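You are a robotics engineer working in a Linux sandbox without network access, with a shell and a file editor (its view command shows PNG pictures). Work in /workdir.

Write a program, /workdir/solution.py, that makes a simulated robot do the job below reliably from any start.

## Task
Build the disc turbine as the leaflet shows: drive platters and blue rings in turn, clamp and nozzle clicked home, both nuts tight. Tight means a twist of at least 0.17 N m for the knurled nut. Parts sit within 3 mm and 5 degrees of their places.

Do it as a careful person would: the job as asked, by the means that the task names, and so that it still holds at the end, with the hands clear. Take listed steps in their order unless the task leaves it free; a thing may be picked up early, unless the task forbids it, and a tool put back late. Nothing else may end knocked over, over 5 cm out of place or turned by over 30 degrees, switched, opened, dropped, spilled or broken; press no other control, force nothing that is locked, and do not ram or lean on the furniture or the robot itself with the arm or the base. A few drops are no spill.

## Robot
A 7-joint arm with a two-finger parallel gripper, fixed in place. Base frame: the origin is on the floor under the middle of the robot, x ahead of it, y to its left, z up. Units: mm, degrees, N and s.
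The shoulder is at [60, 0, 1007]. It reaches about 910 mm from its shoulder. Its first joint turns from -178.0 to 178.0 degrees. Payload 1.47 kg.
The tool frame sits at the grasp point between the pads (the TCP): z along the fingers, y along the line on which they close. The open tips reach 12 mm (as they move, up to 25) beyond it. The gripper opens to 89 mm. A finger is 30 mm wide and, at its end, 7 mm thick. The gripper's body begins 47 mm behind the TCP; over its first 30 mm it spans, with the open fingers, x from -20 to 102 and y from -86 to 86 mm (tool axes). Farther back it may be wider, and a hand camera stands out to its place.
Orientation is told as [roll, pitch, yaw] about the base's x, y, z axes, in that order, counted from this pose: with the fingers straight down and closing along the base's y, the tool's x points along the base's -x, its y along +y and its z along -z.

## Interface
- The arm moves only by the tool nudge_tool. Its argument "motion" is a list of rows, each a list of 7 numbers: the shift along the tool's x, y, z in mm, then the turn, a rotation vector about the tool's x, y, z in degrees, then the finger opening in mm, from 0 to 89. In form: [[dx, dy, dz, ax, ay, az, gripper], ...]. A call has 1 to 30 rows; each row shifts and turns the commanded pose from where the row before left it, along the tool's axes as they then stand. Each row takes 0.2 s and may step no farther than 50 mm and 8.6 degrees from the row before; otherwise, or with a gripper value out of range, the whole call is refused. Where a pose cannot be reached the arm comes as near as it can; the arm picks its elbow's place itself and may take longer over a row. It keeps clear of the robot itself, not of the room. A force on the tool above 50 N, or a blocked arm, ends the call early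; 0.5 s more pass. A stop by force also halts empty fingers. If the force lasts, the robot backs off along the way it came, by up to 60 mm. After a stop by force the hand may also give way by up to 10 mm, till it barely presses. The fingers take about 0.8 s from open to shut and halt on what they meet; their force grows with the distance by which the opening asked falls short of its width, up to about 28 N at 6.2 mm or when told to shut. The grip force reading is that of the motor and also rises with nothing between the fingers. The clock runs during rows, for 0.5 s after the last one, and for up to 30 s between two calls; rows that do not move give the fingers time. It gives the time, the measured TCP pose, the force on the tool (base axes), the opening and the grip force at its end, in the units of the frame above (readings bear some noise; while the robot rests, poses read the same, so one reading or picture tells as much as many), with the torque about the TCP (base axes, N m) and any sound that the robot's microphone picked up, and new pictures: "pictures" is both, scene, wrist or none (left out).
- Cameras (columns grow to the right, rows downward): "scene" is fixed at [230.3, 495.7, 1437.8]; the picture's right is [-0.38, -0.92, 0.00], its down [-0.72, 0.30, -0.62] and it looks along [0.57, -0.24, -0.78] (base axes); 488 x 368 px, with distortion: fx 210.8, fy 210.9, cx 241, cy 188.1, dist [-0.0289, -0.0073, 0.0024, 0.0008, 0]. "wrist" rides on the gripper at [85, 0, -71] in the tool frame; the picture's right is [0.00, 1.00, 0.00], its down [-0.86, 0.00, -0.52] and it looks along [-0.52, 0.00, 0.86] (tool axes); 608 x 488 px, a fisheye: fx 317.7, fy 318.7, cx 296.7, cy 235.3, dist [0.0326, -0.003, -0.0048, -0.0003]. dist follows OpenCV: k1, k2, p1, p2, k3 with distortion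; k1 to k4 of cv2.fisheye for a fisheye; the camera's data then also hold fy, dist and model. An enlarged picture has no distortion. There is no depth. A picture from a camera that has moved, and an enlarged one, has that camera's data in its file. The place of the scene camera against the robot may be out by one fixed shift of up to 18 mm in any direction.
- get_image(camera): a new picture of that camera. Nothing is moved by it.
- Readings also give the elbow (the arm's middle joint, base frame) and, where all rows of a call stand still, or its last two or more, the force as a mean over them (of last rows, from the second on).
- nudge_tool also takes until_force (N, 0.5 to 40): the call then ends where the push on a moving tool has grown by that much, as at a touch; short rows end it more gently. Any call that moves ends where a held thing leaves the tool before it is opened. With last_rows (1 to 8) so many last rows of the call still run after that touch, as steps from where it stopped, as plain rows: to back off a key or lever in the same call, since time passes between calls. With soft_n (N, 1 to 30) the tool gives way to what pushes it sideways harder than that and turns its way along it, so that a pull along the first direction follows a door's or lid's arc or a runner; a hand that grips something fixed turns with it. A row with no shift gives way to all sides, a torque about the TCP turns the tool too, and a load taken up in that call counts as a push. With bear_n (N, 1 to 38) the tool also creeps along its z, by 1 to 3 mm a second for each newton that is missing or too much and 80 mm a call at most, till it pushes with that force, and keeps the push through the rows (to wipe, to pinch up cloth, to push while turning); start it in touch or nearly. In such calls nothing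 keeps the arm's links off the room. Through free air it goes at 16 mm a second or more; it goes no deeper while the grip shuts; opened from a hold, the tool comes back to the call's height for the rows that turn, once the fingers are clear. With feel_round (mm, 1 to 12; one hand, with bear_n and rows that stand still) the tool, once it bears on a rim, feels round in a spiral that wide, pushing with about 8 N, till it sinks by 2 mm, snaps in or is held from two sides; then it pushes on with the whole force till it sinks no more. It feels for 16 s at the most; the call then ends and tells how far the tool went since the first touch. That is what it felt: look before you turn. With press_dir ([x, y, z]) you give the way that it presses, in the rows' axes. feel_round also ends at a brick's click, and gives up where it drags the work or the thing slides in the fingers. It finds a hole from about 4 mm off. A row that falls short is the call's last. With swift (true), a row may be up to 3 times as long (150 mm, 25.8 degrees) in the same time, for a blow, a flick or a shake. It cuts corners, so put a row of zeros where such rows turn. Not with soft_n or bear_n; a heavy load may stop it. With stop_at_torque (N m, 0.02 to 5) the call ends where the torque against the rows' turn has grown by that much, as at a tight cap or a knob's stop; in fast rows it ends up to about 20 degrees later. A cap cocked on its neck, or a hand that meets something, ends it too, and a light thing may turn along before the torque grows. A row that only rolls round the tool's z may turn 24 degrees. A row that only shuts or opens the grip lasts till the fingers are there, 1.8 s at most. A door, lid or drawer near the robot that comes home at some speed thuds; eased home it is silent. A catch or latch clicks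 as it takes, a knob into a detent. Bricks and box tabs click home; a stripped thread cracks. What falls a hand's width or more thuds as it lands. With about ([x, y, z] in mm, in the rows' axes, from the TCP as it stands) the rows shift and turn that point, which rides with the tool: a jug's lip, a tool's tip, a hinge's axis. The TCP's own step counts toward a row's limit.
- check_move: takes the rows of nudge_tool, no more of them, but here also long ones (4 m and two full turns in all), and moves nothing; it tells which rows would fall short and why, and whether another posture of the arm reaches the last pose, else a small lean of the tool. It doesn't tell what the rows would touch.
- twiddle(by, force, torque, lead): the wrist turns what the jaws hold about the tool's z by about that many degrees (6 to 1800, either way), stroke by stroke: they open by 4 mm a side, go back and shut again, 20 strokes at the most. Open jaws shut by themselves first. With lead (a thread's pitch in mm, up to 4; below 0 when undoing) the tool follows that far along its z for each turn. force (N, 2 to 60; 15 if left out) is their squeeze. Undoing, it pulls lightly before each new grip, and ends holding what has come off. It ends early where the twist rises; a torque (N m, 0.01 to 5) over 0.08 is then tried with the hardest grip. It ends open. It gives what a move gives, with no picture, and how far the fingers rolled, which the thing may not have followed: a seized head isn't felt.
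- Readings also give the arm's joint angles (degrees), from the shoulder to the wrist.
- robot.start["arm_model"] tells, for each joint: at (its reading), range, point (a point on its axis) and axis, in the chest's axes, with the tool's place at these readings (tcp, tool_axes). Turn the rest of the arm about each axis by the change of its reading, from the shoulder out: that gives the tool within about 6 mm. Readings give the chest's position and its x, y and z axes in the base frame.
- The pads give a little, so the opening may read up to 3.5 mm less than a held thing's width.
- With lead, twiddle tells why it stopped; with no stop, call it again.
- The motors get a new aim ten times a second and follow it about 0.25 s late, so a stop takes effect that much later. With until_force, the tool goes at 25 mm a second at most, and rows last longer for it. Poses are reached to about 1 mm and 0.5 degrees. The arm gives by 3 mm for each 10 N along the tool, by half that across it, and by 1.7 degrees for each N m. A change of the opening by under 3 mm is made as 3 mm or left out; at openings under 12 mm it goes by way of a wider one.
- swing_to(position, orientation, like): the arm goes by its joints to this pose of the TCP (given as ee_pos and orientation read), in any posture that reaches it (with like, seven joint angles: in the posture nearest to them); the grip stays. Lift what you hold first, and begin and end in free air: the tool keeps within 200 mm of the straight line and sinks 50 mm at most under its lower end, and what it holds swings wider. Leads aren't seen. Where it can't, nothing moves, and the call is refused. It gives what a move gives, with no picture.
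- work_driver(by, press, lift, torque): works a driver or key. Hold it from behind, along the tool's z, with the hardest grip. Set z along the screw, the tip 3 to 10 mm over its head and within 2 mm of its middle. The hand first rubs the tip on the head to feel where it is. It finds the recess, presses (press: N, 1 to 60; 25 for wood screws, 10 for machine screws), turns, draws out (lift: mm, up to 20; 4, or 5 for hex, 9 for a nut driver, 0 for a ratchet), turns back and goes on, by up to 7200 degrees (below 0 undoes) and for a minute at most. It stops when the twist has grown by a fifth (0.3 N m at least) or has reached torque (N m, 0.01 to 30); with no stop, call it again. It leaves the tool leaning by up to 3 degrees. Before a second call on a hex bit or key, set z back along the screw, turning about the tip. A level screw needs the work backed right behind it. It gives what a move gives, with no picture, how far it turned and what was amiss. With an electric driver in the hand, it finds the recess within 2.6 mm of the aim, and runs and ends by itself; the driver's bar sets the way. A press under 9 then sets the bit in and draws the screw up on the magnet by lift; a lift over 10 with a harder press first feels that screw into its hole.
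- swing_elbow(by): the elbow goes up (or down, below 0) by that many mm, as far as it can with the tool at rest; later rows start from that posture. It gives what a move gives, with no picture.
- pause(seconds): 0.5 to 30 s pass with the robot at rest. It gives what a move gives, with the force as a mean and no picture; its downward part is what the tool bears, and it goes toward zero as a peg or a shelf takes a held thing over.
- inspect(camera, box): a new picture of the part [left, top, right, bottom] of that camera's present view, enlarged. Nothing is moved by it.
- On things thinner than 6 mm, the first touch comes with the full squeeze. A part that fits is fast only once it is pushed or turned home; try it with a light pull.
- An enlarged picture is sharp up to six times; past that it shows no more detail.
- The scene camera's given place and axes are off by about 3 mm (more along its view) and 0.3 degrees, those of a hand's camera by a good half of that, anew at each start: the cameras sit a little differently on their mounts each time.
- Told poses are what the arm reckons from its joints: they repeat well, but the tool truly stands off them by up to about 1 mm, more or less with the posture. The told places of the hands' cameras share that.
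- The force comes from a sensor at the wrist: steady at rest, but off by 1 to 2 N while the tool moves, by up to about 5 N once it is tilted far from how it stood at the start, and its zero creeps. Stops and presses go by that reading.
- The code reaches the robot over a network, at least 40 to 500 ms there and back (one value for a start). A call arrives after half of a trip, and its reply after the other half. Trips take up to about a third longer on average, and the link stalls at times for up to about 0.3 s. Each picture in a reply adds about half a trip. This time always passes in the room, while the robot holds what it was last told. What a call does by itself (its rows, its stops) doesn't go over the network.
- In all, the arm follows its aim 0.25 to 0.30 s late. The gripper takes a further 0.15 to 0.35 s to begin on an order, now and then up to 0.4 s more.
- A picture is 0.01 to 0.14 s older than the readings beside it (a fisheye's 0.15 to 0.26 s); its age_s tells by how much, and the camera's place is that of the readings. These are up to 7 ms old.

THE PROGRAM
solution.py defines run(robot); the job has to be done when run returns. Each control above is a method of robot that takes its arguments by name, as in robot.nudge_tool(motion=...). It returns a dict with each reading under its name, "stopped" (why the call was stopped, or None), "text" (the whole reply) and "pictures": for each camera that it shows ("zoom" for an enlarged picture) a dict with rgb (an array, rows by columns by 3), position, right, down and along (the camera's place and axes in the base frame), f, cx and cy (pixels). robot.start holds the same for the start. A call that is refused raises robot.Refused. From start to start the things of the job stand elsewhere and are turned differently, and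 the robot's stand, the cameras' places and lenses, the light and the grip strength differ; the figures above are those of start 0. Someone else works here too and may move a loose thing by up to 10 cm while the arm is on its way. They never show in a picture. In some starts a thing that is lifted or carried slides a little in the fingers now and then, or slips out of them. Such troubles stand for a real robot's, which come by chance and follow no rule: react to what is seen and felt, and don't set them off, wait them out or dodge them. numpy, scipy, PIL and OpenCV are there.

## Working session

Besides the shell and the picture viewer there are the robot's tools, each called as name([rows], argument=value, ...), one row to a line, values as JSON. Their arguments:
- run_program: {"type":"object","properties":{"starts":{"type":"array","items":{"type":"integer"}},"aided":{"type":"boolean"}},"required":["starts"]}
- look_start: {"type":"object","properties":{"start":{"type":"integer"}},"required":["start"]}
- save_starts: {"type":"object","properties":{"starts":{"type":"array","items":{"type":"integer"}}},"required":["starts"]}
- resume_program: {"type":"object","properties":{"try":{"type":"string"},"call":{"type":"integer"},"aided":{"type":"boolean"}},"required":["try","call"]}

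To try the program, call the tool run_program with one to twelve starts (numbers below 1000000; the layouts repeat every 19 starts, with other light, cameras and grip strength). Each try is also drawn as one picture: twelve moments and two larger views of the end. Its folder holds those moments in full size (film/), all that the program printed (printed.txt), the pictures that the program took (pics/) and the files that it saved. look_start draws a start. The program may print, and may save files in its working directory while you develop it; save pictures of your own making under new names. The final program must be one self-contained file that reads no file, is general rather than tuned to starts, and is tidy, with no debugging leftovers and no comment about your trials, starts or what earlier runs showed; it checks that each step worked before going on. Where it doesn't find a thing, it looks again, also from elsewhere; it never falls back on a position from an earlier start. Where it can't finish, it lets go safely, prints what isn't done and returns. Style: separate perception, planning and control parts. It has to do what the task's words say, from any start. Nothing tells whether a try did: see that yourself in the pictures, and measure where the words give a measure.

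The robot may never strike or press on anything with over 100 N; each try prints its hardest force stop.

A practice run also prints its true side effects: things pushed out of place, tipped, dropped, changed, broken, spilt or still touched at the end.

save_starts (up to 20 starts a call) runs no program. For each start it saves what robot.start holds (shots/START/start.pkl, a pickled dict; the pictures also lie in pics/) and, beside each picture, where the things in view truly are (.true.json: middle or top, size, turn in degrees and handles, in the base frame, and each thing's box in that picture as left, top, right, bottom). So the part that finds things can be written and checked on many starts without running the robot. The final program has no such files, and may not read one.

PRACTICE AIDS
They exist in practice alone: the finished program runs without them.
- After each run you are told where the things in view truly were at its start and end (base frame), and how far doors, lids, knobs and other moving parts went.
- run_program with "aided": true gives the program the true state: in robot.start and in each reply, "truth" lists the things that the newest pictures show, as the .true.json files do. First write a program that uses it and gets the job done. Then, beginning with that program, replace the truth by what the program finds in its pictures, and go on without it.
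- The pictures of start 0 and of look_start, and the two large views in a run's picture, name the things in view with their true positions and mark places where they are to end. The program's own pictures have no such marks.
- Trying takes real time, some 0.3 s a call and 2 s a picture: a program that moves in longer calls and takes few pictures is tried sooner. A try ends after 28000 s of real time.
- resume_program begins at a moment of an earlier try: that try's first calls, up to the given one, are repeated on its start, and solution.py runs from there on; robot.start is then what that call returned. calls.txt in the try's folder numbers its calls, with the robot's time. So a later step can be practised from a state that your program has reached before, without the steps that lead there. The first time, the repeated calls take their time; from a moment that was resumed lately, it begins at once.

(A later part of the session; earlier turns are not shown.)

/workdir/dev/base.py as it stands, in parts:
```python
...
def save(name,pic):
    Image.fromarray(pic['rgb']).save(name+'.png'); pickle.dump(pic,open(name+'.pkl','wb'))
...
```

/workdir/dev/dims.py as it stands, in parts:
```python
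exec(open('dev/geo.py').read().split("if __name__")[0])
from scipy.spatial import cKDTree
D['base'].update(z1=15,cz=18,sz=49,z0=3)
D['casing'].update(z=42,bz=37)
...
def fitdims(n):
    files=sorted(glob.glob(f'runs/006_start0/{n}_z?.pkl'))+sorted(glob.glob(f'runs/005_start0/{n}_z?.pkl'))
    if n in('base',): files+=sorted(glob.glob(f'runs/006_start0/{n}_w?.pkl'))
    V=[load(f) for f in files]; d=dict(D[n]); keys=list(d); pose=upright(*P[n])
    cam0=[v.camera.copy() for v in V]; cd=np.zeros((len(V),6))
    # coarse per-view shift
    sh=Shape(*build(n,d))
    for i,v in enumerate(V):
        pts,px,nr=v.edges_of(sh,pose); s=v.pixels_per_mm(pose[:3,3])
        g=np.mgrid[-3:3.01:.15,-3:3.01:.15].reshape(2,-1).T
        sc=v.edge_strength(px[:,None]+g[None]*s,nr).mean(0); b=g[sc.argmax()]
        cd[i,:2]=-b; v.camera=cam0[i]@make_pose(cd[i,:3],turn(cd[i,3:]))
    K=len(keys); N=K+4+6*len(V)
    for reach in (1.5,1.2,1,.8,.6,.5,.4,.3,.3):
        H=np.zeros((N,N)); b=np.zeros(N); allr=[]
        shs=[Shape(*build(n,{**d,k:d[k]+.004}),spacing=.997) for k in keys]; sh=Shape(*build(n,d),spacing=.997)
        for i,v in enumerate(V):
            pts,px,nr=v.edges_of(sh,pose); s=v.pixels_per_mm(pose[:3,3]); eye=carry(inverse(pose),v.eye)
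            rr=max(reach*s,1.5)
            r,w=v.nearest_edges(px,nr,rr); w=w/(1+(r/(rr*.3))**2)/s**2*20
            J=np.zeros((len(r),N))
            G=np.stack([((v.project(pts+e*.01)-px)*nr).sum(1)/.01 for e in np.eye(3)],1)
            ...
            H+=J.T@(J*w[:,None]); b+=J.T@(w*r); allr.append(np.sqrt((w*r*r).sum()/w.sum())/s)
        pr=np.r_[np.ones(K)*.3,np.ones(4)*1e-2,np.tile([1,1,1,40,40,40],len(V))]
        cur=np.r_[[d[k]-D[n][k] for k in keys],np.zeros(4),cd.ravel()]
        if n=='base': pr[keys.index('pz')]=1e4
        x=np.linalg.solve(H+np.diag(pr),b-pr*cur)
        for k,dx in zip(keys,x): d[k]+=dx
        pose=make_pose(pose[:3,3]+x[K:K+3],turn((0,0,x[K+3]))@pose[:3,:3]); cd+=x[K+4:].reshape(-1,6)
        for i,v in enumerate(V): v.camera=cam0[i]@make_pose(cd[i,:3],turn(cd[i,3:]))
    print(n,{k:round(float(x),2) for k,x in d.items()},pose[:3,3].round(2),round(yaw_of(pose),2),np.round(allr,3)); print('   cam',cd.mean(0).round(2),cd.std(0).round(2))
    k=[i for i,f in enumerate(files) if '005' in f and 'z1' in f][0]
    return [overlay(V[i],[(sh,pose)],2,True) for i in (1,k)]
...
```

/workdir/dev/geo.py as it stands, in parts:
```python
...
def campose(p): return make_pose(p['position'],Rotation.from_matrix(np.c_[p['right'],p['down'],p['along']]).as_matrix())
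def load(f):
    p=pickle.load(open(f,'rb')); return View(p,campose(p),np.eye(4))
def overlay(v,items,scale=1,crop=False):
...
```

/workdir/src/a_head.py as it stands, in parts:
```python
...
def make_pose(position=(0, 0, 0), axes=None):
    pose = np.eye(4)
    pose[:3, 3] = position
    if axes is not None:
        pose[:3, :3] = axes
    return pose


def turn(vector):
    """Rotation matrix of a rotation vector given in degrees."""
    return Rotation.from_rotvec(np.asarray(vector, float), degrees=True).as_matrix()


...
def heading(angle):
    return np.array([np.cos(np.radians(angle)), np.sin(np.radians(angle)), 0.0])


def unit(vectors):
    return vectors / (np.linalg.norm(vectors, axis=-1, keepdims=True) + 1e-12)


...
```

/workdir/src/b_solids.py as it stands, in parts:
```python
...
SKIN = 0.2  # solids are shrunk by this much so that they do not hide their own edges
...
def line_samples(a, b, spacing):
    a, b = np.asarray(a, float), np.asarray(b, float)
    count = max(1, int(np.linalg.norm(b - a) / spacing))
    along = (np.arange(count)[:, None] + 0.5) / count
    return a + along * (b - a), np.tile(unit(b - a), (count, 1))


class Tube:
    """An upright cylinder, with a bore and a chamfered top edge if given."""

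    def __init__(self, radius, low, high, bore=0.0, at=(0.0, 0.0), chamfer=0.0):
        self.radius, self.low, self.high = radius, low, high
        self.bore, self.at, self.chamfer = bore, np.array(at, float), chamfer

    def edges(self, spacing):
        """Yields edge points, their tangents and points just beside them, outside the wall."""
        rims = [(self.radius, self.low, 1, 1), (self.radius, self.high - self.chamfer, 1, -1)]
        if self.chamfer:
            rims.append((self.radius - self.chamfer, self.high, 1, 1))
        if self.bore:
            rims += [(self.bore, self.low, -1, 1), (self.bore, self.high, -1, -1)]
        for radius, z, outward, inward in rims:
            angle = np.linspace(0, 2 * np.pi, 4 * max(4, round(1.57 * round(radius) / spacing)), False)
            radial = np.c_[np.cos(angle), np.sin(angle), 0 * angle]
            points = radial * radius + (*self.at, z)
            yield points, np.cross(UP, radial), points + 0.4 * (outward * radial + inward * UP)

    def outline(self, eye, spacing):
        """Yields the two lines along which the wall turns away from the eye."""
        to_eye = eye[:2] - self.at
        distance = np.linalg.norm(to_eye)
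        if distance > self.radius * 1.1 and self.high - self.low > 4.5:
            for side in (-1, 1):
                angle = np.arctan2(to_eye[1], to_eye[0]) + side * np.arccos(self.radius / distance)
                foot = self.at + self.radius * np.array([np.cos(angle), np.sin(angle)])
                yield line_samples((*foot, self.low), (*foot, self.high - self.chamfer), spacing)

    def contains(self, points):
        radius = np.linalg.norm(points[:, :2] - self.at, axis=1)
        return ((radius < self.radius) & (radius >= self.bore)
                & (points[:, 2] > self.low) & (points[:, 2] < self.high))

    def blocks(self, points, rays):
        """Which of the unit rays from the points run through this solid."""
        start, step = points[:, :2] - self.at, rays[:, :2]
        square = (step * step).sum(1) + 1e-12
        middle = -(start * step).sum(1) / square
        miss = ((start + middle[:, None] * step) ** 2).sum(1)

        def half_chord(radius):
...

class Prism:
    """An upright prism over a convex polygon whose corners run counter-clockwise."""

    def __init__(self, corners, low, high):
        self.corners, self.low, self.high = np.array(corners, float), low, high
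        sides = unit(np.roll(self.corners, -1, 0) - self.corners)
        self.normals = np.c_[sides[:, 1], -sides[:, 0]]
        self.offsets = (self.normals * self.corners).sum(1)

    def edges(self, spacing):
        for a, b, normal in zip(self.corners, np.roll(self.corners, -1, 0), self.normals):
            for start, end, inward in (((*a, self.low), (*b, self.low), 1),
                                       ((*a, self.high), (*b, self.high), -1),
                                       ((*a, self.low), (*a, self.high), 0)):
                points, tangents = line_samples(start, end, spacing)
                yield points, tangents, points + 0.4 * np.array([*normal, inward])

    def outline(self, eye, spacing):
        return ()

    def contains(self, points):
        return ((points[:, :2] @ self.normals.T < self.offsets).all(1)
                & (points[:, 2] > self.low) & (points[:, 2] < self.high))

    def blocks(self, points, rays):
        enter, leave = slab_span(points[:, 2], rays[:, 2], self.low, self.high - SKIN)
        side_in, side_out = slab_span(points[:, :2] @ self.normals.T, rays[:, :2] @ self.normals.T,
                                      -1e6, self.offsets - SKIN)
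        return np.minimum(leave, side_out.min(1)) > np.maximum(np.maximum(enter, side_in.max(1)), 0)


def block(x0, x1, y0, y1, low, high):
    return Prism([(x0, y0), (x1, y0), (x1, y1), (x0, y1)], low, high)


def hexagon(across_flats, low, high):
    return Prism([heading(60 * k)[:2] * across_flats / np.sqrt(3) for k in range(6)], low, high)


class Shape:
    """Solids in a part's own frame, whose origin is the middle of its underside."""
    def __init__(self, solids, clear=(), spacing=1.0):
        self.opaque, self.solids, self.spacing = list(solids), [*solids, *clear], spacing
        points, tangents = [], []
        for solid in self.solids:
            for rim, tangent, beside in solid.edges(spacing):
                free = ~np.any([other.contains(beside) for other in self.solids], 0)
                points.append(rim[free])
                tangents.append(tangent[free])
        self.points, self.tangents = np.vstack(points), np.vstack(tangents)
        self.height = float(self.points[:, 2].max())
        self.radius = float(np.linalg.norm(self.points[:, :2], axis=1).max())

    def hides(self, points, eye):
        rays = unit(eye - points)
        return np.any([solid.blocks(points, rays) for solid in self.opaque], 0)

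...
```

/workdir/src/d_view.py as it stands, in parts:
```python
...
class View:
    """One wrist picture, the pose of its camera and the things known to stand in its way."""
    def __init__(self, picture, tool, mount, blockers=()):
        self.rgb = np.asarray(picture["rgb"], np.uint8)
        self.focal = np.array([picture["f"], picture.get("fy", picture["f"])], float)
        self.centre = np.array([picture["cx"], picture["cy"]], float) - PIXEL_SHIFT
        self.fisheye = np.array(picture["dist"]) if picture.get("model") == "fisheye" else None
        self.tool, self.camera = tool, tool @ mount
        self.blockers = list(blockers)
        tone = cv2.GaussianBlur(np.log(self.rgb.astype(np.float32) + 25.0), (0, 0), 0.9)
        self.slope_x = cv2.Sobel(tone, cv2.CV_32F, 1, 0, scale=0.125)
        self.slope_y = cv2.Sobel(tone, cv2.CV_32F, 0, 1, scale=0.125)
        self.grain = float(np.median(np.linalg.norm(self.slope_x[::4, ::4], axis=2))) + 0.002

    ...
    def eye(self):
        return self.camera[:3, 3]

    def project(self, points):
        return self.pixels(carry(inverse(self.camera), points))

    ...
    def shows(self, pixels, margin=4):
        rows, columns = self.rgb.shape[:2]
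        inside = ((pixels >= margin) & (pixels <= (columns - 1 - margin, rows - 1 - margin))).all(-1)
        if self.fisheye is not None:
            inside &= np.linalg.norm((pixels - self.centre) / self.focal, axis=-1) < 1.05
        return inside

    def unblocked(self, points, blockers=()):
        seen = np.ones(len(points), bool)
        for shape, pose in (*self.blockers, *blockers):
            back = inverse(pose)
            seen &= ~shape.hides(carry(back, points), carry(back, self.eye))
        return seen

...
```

View /workdir/pics/m.png

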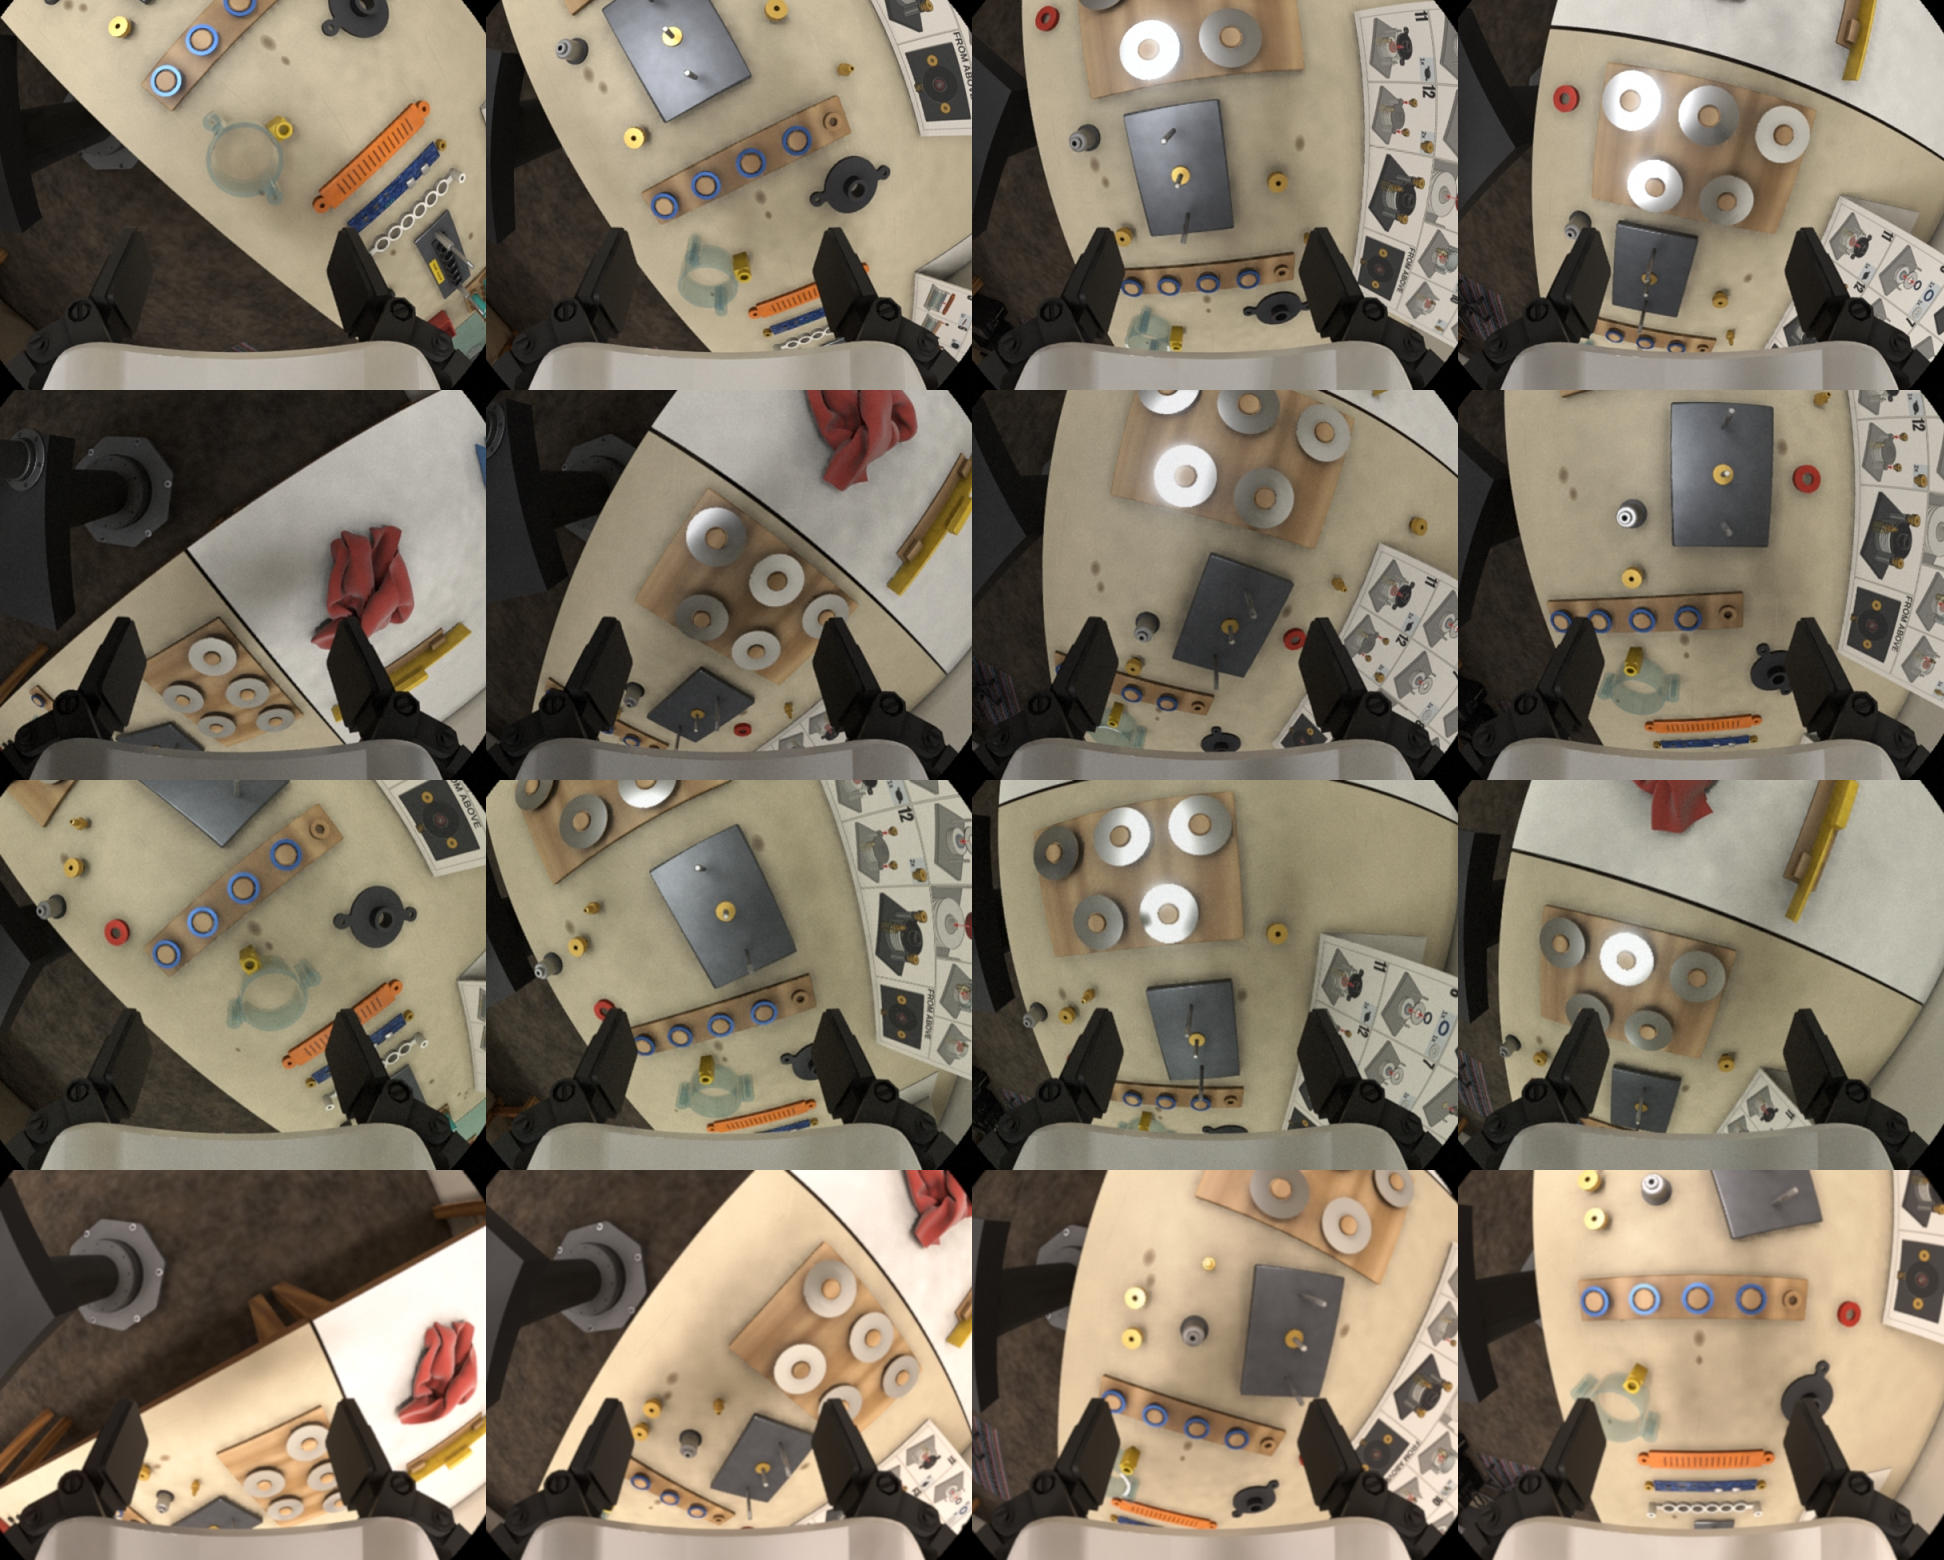

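```bash
cd /workdir; python3 - <<'E'
s=open('src/b_solids.py').read()
a=s.index('class Tube:'); b=s.index('    def outline(self, eye, spacing):\n        """Yields the two')
s=s[:a]+'''class Tube:
    """An upright cylinder, with a bore and a chamfered top edge if given."""

    def __init__(self, radius, low, high, bore=0.0, at=(0.0, 0.0), chamfer=0.0):
        self.radius, self.low, self.high = radius, low, high
        self.bore, self.at, self.chamfer = bore, np.array(at, float), chamfer

    def edges(self, spacing):
        """Yields the points of each edge, their tangents, and whether it is a chamfer's edge."""
        rims = [(self.radius, self.low, False), (self.radius, self.high - self.chamfer, self.chamfer > 0)]
        if self.chamfer:
            rims.append((self.radius - self.chamfer, self.high, True))
        if self.bore:
            rims += [(self.bore, self.low, False), (self.bore, self.high, False)]
        for radius, z, bevel in rims:
            angle = np.linspace(0, 2 * np.pi, 4 * max(4, round(1.57 * round(radius) / spacing)), False)
            radial = np.c_[np.cos(angle), np.sin(angle), 0 * angle]
            yield radial * radius + (*self.at, z), np.cross(UP, radial), bevel

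'''+s[b:]
a=s.index('class Prism:'); b=s.index('    def outline(self, eye, spacing):\n        return ()')
s=s[:a]+'''class Prism:
    """An upright prism over a convex polygon whose corners run counter-clockwise."""

    def __init__(self, corners, low, high, chamfer=0.0):
        self.corners, self.low, self.high, self.chamfer = np.array(corners, float), low, high, chamfer
        sides = unit(np.roll(self.corners, -1, 0) - self.corners)
        self.normals = np.c_[sides[:, 1], -sides[:, 0]]
        self.offsets = (self.normals * self.corners).sum(1)

    def edges(self, spacing):
        shoulder = self.high - self.chamfer
        rims = [(self.corners, self.low, False), (self.corners, shoulder, self.chamfer > 0)]
        if self.chamfer:
            mitre = self.normals + np.roll(self.normals, 1, 0)
            mitre /= (mitre * self.normals).sum(1, keepdims=True)
            rims.append((self.corners - self.chamfer * mitre, self.high, True))
        for corners, z, bevel in rims:
            for a, b in zip(corners, np.roll(corners, -1, 0)):
                yield *line_samples((*a, z), (*b, z), spacing), bevel
        for corner in self.corners:
            yield *line_samples((*corner, self.low), (*corner, shoulder), spacing), False

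'''+s[b:]
s=s.replace("self.low, self.high - SKIN)\n        side_in","self.low, self.high - self.chamfer / 2 - SKIN)\n        side_in")
s=s.replace('''def block(x0, x1, y0, y1, low, high):
    return Prism([(x0, y0), (x1, y0), (x1, y1), (x0, y1)], low, high)''','''def block(x0, x1, y0, y1, low, high, chamfer=0.0):
    return Prism([(x0, y0), (x1, y0), (x1, y1), (x0, y1)], low, high, chamfer)''')
s=s.replace('''def hexagon(across_flats, low, high):
    return Prism([heading(60 * k)[:2] * across_flats / np.sqrt(3) for k in range(6)], low, high)''','''def hexagon(across_flats, low, high, chamfer):
    return Prism([heading(60 * k)[:2] * across_flats / np.sqrt(3) for k in range(6)], low, high, chamfer)''')
s=s.replace('''            for rim, tangent, beside in solid.edges(spacing):
                free = ~np.any([other.contains(beside) for other in self.solids], 0)
                points.append(rim[free])
                tangents.append(tangent[free])
''','''            for rim, tangent, bevel in solid.edges(spacing):
                real = bevel | self.has_edge(rim, tangent)
                points.append(rim[real])
                tangents.append(tangent[real])
''')
s=s.replace('''    def hides(self, points, eye):''','''    def contains(self, points):
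        return np.any([solid.contains(points) for solid in self.solids], 0)

    def has_edge(self, points, tangents):
        """False where an edge of one solid lies inside another one or flush with it."""
        side = unit(np.cross(tangents, (1e-3, 2e-3, 1.0)))
        other = np.cross(tangents, side)
        angles = np.radians(np.arange(7.5, 360, 15))
        filled = np.mean([self.contains(points + 0.3 * (np.cos(a) * side + np.sin(a) * other)) for a in angles], 0)
        return (np.abs(filled - 0.5) > 0.1) & (filled < 0.95)

    def hides(self, points, eye):''')
open('src/b_solids.py','w').write(s)
s=open('src/d_view.py').read()
s=s.replace("cv2.GaussianBlur(np.log(self.rgb.astype(np.float32) + 25.0), (0, 0), 0.9)","cv2.GaussianBlur(self.rgb.astype(np.float32), (0, 0), 0.9)").replace("+ 0.002","+ 0.2")
open('src/d_view.py','w').write(s)
s=open('dev/geo.py').read()
a=s.index('D=dict('); b=s.index('P=dict(')
s=s[:a]+'''D=dict(
 base=dict(hx=80,hy=55,z0=2,z1=14,c=1.2,cr=11,cz=19,cc=.6,sr=3,sz=50,px=52,pr=3,pz=79,pc=1.2,sc=1.2),
 hub=dict(fr=17,fz=4,r=12.1,z=31.5,c=1.8,br=7,bz=37.5,bc=1.2,bore=3.3),
 platter=dict(r=32.5,bore=12.5,z=1.8),
 ring=dict(r=17,bore=13,z=4),
 clamp=dict(r=16.5,bore=7.3,z=9,z0=3),
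 nut=dict(r=11.6,z0=10,z=21,nr=7,bore=3.3),
 nozzle=dict(sr=4.2,z0=9,af=14,z1=17.5,hc=.8,r=4.2,z=32,bore=2.1,tr=3.3,z2=27.5),
 casing=dict(r=40,bore=35,z=44.5,px=52,er=9,eb=3.6,wy=6,bx=9,y0=39,y1=59,bz=39,sy=50.5,sr=7.5,sz=45.5,sb=5.5),
 cover=dict(r=40,z=6,br=15,bz=22,bore=10,px=52,er=10,eb=3.6,wy=7),
)
def build(n,d):
    g=type('o',(),d)
    if n=='base': return [block(-g.hx,g.hx,-g.hy,g.hy,g.z0,g.z1,g.c),Tube(g.cr,g.z1,g.cz,chamfer=g.cc),Tube(g.sr,g.cz,g.sz,chamfer=g.sc)]+[Tube(g.pr,g.z1,g.pz,at=(s*g.px,0),chamfer=g.pc) for s in(-1,1)],[]
    if n=='hub': return [Tube(g.fr,0,g.fz,g.bore),Tube(g.r,g.fz,g.z,g.bore,chamfer=g.c),Tube(g.br,g.z,g.bz,g.bore,chamfer=g.bc)],[]
    if n in('platter','ring'): return [Tube(g.r,0,g.z,g.bore)],[]
    if n=='clamp': return [Tube(g.r,0,g.z0,13),Tube(g.r,g.z0,g.z,g.bore)],[]
    if n=='nut': return [Tube(g.nr,0,g.z0,g.bore),Tube(g.r,g.z0,g.z,g.bore)],[]
    if n=='nozzle': return [Tube(g.sr,0,g.z0),hexagon(g.af,g.z0,g.z1,g.hc),Tube(g.tr,g.z1,g.z,g.bore),Tube(g.r,g.z2-.1,g.z2+.1,3),Tube(g.r,g.z2-4.6,g.z2-4.4,3)],[]
    if n=='casing': return [block(-g.bx,g.bx,-g.y1,-g.y0,0,g.bz),Tube(g.sr,g.bz,g.sz,g.sb,at=(0,-g.sy))],[Tube(g.r,0,g.z,g.bore)]+[Tube(g.er,0,g.z,g.eb,at=(s*g.px,0)) for s in(-1,1)]+[block(38,46,-g.wy,g.wy,0,g.z),block(-46,-38,-g.wy,g.wy,0,g.z)]
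    if n=='cover': return [Tube(g.r,0,g.z,g.bore),Tube(g.br,g.z,g.bz,g.bore)]+[Tube(g.er,0,g.z,g.eb,at=(s*g.px,0)) for s in(-1,1)]+[block(38,46,-g.wy,g.wy,0,g.z),block(-46,-38,-g.wy,g.wy,0,g.z)],[]
'''+s[b:]
s=s.replace("return View(p,campose(p),np.eye(4))","return View(p,campose(p),make_pose((-1.0,-.45,-.25),turn((0,-.07,0))))")
open('dev/geo.py','w').write(s)
s=open('dev/dims.py').read()
s='\n'.join(l for l in s.split('\n') if '.update(' not in l)
s=s.replace("    if n in('base',): files+=","    if n in('xbase',): files+=").replace("cd.std(0).round(2))","cd.std(0).round(2))\n    if n in('base','casing'): print(cd.round(2))").replace("for reach in (1.5,1.2,1,.8,.6,.5,.4,.3,.3)","for reach in (.8,.8,.6,.6,.5,.5,.4,.4,.3,.3)")
open('dev/dims.py','w').write(s)
E
python3 dev/dims.py; python3 - <<'E'
import pickle,glob
for f in sorted(glob.glob('runs/00[56]_start0/casing_z?.pkl')+glob.glob('runs/00[56]_start0/base_z?.pkl')):
    p=pickle.load(open(f,'rb')); print(f,p['f'],p.get('fy'),p['cx'],p['cy'],p['rgb'].shape)
E
```

```text
base {'hx': 79.79, 'hy': 54.98, 'z0': 4.73, 'z1': 15.61, 'c': 1.33, 'cr': 10.57, 'cz': 18.55, 'cc': -0.01, 'sr': 2.94, 'sz': 52.63, 'px': 51.94, 'pr': 2.94, 'pz': 79.0, 'pc': 0.94, 'sc': 0.98} [422.24 277.05 738.7 ] 137.45 [0.125 0.115 0.122 0.117 0.102 0.1   0.105 0.082]
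   cam [ 0.02  0.22  0.02 -0.04 -0.06 -0.03] [0.25 0.44 0.29 0.09 0.09 0.07]
[[ 0.26 -0.02  0.04  0.01 -0.07 -0.08]
 [ 0.03  0.21  0.17  0.11 -0.1   0.06]
 [ 0.26  0.18  0.43  0.03 -0.21 -0.15]
 [ 0.12  0.6   0.39  0.01  0.   -0.  ]
 [-0.03  0.22 -0.08 -0.1  -0.1  -0.09]
 [ 0.1  -0.03 -0.04 -0.1  -0.09 -0.05]
 [-0.57  1.12 -0.28 -0.12  0.07 -0.01]
 [ 0.01 -0.49 -0.48 -0.16  0.05  0.06]]
hub {'fr': 16.9, 'fz': 4.01, 'r': 12.05, 'z': 31.42, 'c': 1.81, 'br': 6.98, 'bz': 37.4, 'bc': 1.21, 'bore': 3.28} [302.68 235.48 739.06] 0.12 [0.033 0.032 0.036 0.032 0.036 0.031]
   cam [-0.03  0.11 -0.03 -0.01  0.01  0.01] [0.13 0.33 0.16 0.02 0.03 0.03]
platter {'r': 32.42, 'bore': 12.51, 'z': 1.8} [211.67 396.05 759.52] -0.26 [0.042 0.047 0.047 0.041 0.052 0.028]
   cam [-0.08  0.13 -0.02 -0.03 -0.   -0.  ] [0.13 0.13 0.42 0.04 0.02 0.01]
ring {'r': 16.94, 'bore': 13.0, 'z': 4.05} [471.83  88.07 756.64] -0.02 [0.039 0.04  0.039 0.04  0.034 0.025]
   cam [-0.03  0.19  0.03 -0.02 -0.01 -0.  ] [0.14 0.25 0.14 0.02 0.02 0.01]
clamp {'r': 16.43, 'bore': 7.33, 'z': 8.99, 'z0': 3.44} [160.54 325.21 738.66] -0.09 [0.025 0.026 0.027 0.026 0.051 0.027]
   cam [ 0.    0.13  0.01 -0.02  0.    0.  ] [0.12 0.17 0.23 0.02 0.01 0.01]
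nut {'r': 11.66, 'z0': 9.89, 'z': 20.89, 'nr': 6.97, 'bore': 3.34} [415.41 156.98 739.08] -0.02 [0.066 0.064 0.052 0.048 0.034 0.041]
   cam [-0.03  0.15  0.02 -0.03 -0.   -0.  ] [0.12 0.17 0.19 0.01 0.01 0.01]
nozzle {'sr': 4.29, 'z0': 8.34, 'af': 13.93, 'z1': 17.33, 'hc': 0.87, 'r': 4.27, 'z': 31.31, 'bore': 2.14, 'tr': 3.38, 'z2': 27.69} [613.57 315.11 738.63] 18.16 [0.04  0.037 0.038 0.055 0.039 0.06 ]
   cam [-0.06 -0.01 -0.09 -0.    0.    0.  ] [0.13 0.18 0.3  0.03 0.02 0.01]
casing {'r': 39.79, 'bore': 34.83, 'z': 44.59, 'px': 51.76, 'er': 8.95, 'eb': 3.61, 'wy': 5.93, 'bx': 8.78, 'y0': 39.18, 'y1': 58.59, 'bz': 38.62, 'sy': 50.83, 'sr': 7.93, 'sz': 44.94, 'sb': 5.87} [556.31   3.9  739.45] 129.76 [0.09  0.096 0.09  0.107 0.095 0.077]
   cam [-0.07  0.03 -0.02 -0.15  0.   -0.01] [0.25 0.25 0.07 0.07 0.08 0.05]
[[-0.27  0.2   0.   -0.17  0.06  0.06]
 [-0.45 -0.42 -0.09 -0.2   0.07 -0.03]
 [ 0.06  0.14 -0.13 -0.19 -0.07 -0.06]
 [ 0.21  0.16  0.08 -0.16 -0.06  0.03]
 [-0.17  0.27  0.03 -0.01  0.12 -0.08]
 [ 0.24 -0.19 -0.01 -0.18 -0.09  0.04]]
cover {'r': 39.84, 'z': 5.91, 'br': 14.92, 'bz': 21.91, 'bore': 9.87, 'px': 51.87, 'er': 9.89, 'eb': 3.56, 'wy': 7.03} [693.42 189.97 738.66] -138.43 [0.059 0.071 0.061 0.069 0.06  0.047]
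   cam [ 0.02  0.12 -0.03 -0.02 -0.    0.01] [0.16 0.22 0.31 0.01 0.05 0.03]
runs/005_start0/base_z0.pkl 597.7 None 300.5 432.5 (608, 608, 3)
runs/005_start0/base_z1.pkl 742.5 None 303.0 397.5 (608, 608, 3)
runs/005_start0/casing_z0.pkl 567.5 None 301.8 426.2 (608, 608, 3)
runs/005_start0/casing_z1.pkl 752.3 None 301.7 402.8 (608, 608, 3)
runs/006_start0/base_z0.pkl 370.1 None 302.1 417.2 (608, 608, 3)
runs/006_start0/base_z1.pkl 374.0 None 305.3 418.7 (608, 608, 3)
runs/006_start0/base_z2.pkl 372.7 None 306.4 418.6 (608, 608, 3)
runs/006_start0/base_z3.pkl 371.4 None 305.3 416.5 (608, 608, 3)
runs/006_start0/base_z4.pkl 383.8 None 305.3 314.7 (608, 608, 3)
runs/006_start0/base_z5.pkl 384.4 None 305.3 312.7 (608, 608, 3)
runs/006_start0/casing_z0.pkl 467.1 None 303.1 402.4 (608, 608, 3)
runs/006_start0/casing_z1.pkl 459.4 None 306.5 404.8 (608, 608, 3)
runs/006_start0/casing_z2.pkl 464.5 None 306.5 402.3 (608, 608, 3)
runs/006_start0/casing_z3.pkl 418.6 None 303.2 219.8 (608, 608, 3)
```

```bash
cd /workdir; sed -i 's/base=dict(hx=80,hy=55,z0=2,z1=14,c=1.2,cr=11,cz=19,cc=.6,sr=3,sz=50/base=dict(hx=80,hy=55,z0=4,z1=16,c=1.2,cr=11,cz=20,cc=.6,sr=3,sz=52/' dev/geo.py; python3 dev/dims.py base casing
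```

```text
base {'hx': 79.73, 'hy': 54.83, 'z0': 4.59, 'z1': 14.24, 'c': 0.0, 'cr': 10.54, 'cz': 19.38, 'cc': 0.23, 'sr': 2.93, 'sz': 53.09, 'px': 51.87, 'pr': 2.93, 'pz': 79.0, 'pc': 0.96, 'sc': 0.97} [422.2  276.89 738.58] 137.48 [0.084 0.091 0.081 0.083 0.092 0.086 0.062 0.061]
   cam [-0.08  0.18  0.1  -0.11 -0.01 -0.02] [0.34 0.26 0.19 0.08 0.05 0.04]
[[-0.28 -0.1  -0.21 -0.11  0.07 -0.02]
 [-0.2   0.06 -0.06 -0.07 -0.02  0.06]
 [-0.03 -0.11  0.18 -0.15 -0.07 -0.  ]
 [ 0.34  0.17  0.03 -0.18 -0.05 -0.05]
 [-0.15  0.33  0.   -0.13 -0.01 -0.05]
 [-0.06  0.08  0.11 -0.14 -0.03 -0.06]
 [-0.73  0.76  0.4  -0.16  0.08  0.01]
 [ 0.46  0.23  0.33  0.09 -0.05 -0.06]]
casing {'r': 39.79, 'bore': 34.83, 'z': 44.59, 'px': 51.76, 'er': 8.95, 'eb': 3.61, 'wy': 5.93, 'bx': 8.78, 'y0': 39.18, 'y1': 58.59, 'bz': 38.62, 'sy': 50.83, 'sr': 7.93, 'sz': 44.94, 'sb': 5.87} [556.31   3.9  739.45] 129.76 [0.09  0.096 0.09  0.107 0.095 0.077]
   cam [-0.07  0.03 -0.02 -0.15  0.   -0.01] [0.25 0.25 0.07 0.07 0.08 0.05]
[[-0.27  0.2   0.   -0.17  0.06  0.06]
 [-0.45 -0.42 -0.09 -0.2   0.07 -0.03]
 [ 0.06  0.14 -0.13 -0.19 -0.07 -0.06]
 [ 0.21  0.16  0.08 -0.16 -0.06  0.03]
 [-0.17  0.27  0.03 -0.01  0.12 -0.08]
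 [ 0.24 -0.19 -0.01 -0.18 -0.09  0.04]]
```

View /workdir/pics/m.png

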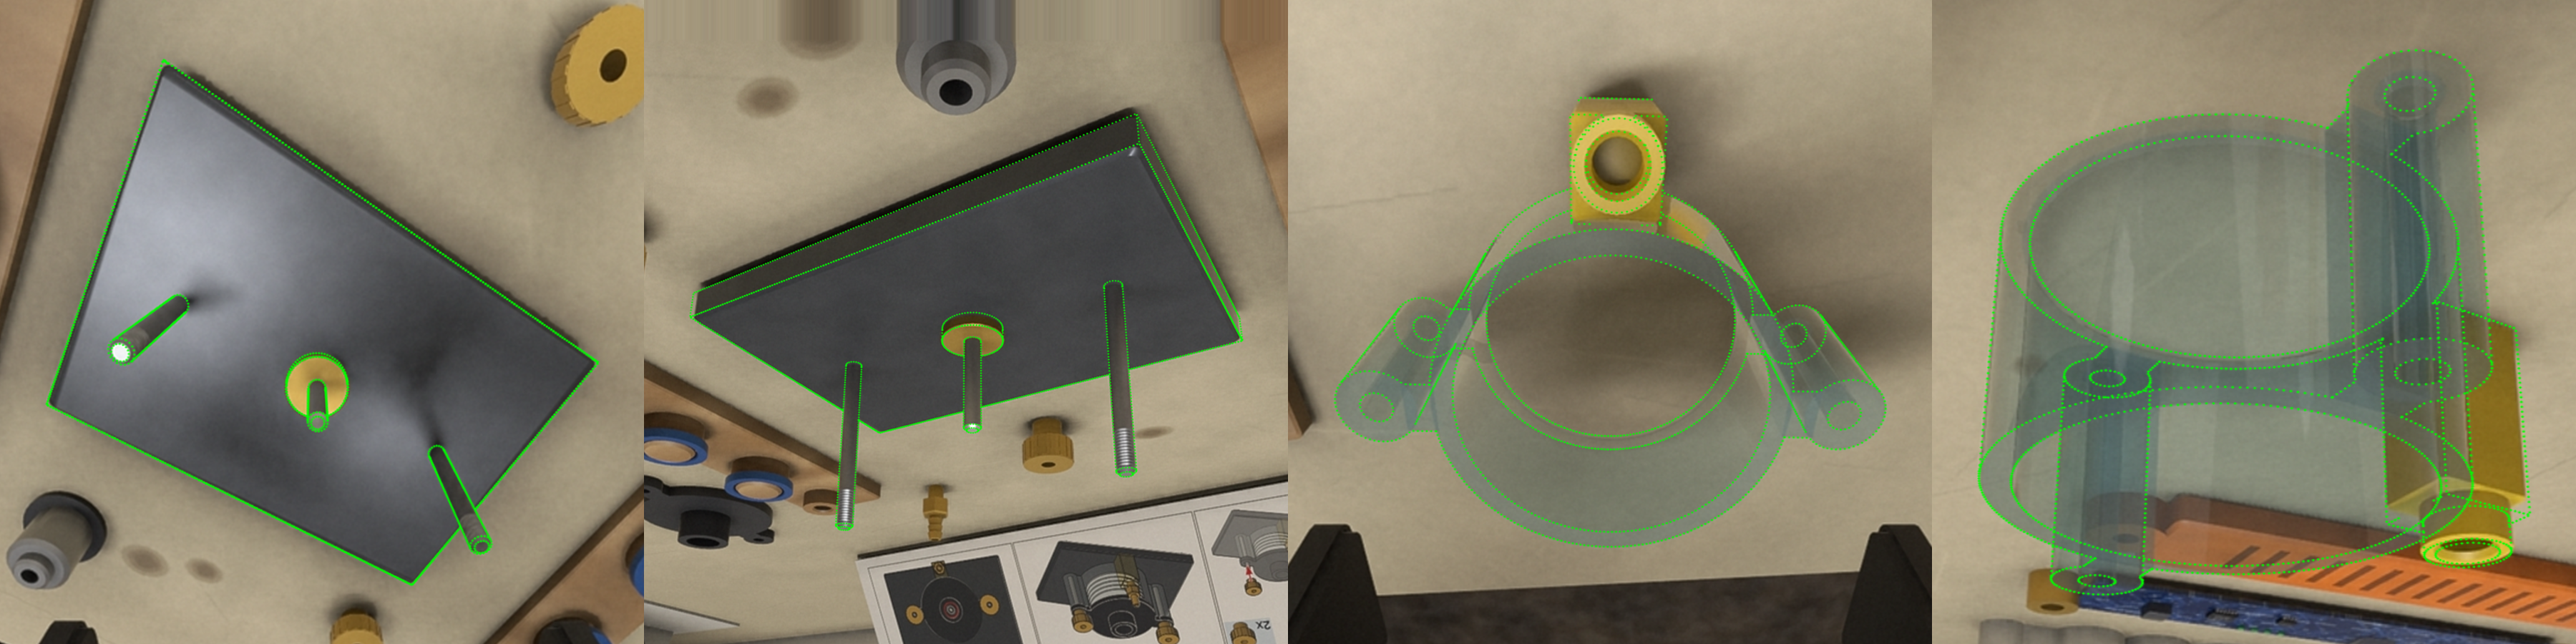

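```bash
cd /workdir; cat > dev/col.py <<'E'
exec(open('dev/geo.py').read().split("if __name__")[0])
def tip_reach(w): return 12.4+np.sqrt(55**2-(35.5-(89-w)/2)**2)-42.0
def gripper(w):
    t=tip_reach(w); h=w/2-.5
    so=[block(-40,40,-70,70,-120,-50)]
    for s in(-1,1):
        for x,i,o,a,b in((16,0,9,t-12,t+.7),(16,0,13,t-26,t-12),(16,0,18,t-40,t-26),(19,0,30,t-52,t-40),(22,-8,48,t-80,t-52)):
            so.append(block(-x,x,*sorted((s*(h+i),s*(h+o))),a,b))
    return Shape(so,spacing=2)
faces={'rotor hub':(31,0,12),'drive platter':(1.8,15,30),'spacer ring':(4,14,16),'platter clamp':(9,9,15),'knurled nut':(21,5,10),'air nozzle':(17,0,6),'turbine cover':(6,20,38),'turbine base':(19,4,9),'turbine casing':(43,0,7),'bench':(0,30,40),'wood':(-10,40,44)}
st={k:[] for k in faces}
for f in sorted(glob.glob('runs/007*/survey.pkl')):
    Pp=pickle.load(open(f,'rb'))
    ws=np.array([np.median(p['rgb'][445:485,200:400].reshape(-1,3),0) for p in Pp]); w=np.median(ws/ws[:,1:2],0); print(f,w.round(3),ws[:,1],(ws/ws[:,1:2]).std(0).round(3))
    for p in Pp:
        v=View(p,campose(p),np.eye(4)); tool=make_pose(p['tool'][0],Rotation.from_euler('xyz',p['tool'][1],degrees=True).as_matrix()@FINGERS_DOWN)
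        v.blockers=[(gripper(89),tool)]
        for t in p['truth']:
            for n in [t['name']]+(['bench'] if t['name']=='platter clamp' else [])+(['wood'] if t['name']=='drive platter' else []):
                if n not in faces: continue
                z,a,b=faces[n]; c=np.array([*t['centre'][:2],t['foot_top_z'][0]+z])
                if n=='turbine casing': c=c-heading(t['yaw']+90)*41.5
                pts=np.array([c+heading(k*37)*(a+(b-a)*(k%7)/6) for k in range(60)]); px=v.project(pts); ok=v.shows(px)&v.unblocked(pts)
                if ok.mean()<.9: continue
                q=np.median(p['rgb'][px[ok,1].round().astype(int),px[ok,0].round().astype(int)],0)/w+4
                st[n].append((np.log(q[0]/q[1]),np.log(q[1]/q[2]),q[1]))
for k,s in st.items(): print(k,len(s),np.percentile(s,[2,15,50,85,98],axis=0).T.round(2).tolist())
v.blockers=[]
Image.fromarray(overlay(v,[(gripper(89),tool)],2)).save('pics/m.png')
E
python3 dev/col.py
```

```text
runs/007_start0/survey.pkl [1.034 1.    0.951] [154. 177. 176. 179. 182. 165. 155. 147. 120.] [0.006 0.    0.006]
runs/007_start1/survey.pkl [1.035 1.    0.932] [122. 111. 138. 148. 149. 169. 170. 161. 148.] [0.009 0.    0.006]
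runs/007_start15/survey.pkl [1.101 1.    0.91 ] [144. 158. 166. 178. 175. 190. 214. 206. 202.] [0.008 0.    0.013]
runs/007_start17/survey.pkl [0.995 1.    0.926] [191. 197. 186. 186. 188. 194. 169. 156. 141.] [0.005 0.    0.01 ]
runs/007_start6/survey.pkl [1.039 1.    0.929] [ 98. 112. 119. 146. 153. 137. 145. 126. 116.] [0.005 0.    0.018]
runs/007_start8/survey.pkl [1.025 1.    0.91 ] [152. 152. 156. 147. 139. 120. 108. 107. 102.] [0.005 0.    0.013]
rotor hub 20 [[-0.05, -0.03, -0.02, -0.01, -0.0], [-0.07, -0.05, -0.02, 0.01, 0.06], [76.71, 92.82, 125.25, 170.15, 217.96]]
drive platter 67 [[-0.04, -0.02, -0.0, 0.01, 0.03], [-0.08, -0.02, 0.02, 0.05, 0.08], [87.3, 109.85, 149.0, 201.65, 259.0]]
spacer ring 61 [[-0.38, -0.32, -0.16, 0.03, 0.12], [-0.46, -0.42, -0.3, -0.11, 0.07], [64.6, 83.5, 107.5, 143.0, 188.9]]
platter clamp 12 [[0.69, 0.81, 0.87, 0.96, 0.96], [0.07, 0.09, 0.1, 0.15, 0.18], [53.88, 62.2, 73.25, 84.45, 111.62]]
knurled nut 18 [[-0.06, -0.03, 0.14, 0.17, 0.18], [0.14, 0.37, 0.55, 0.63, 0.64], [115.38, 126.82, 166.5, 248.6, 254.49]]
air nozzle 17 [[0.12, 0.21, 0.23, 0.24, 0.26], [0.45, 0.64, 0.76, 0.8, 0.81], [84.64, 88.1, 103.0, 128.3, 166.54]]
turbine cover 8 [[-0.04, -0.04, -0.02, -0.01, -0.01], [-0.07, -0.07, -0.05, -0.04, -0.03], [51.0, 51.15, 58.5, 65.38, 73.67]]
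turbine base 18 [[-0.0, 0.07, 0.14, 0.17, 0.19], [0.15, 0.31, 0.45, 0.52, 0.55], [80.51, 91.55, 113.75, 169.6, 231.53]]
turbine casing 18 [[0.06, 0.1, 0.14, 0.19, 0.22], [0.48, 0.71, 0.88, 1.57, 2.51], [64.87, 74.58, 101.0, 136.5, 172.72]]
bench 10 [[0.03, 0.03, 0.04, 0.04, 0.04], [0.1, 0.1, 0.11, 0.12, 0.12], [156.18, 158.05, 167.75, 188.3, 201.93]]
wood 63 [[0.04, 0.11, 0.15, 0.17, 0.19], [0.06, 0.14, 0.22, 0.25, 0.28], [81.5, 103.0, 126.0, 144.7, 176.92]]
```

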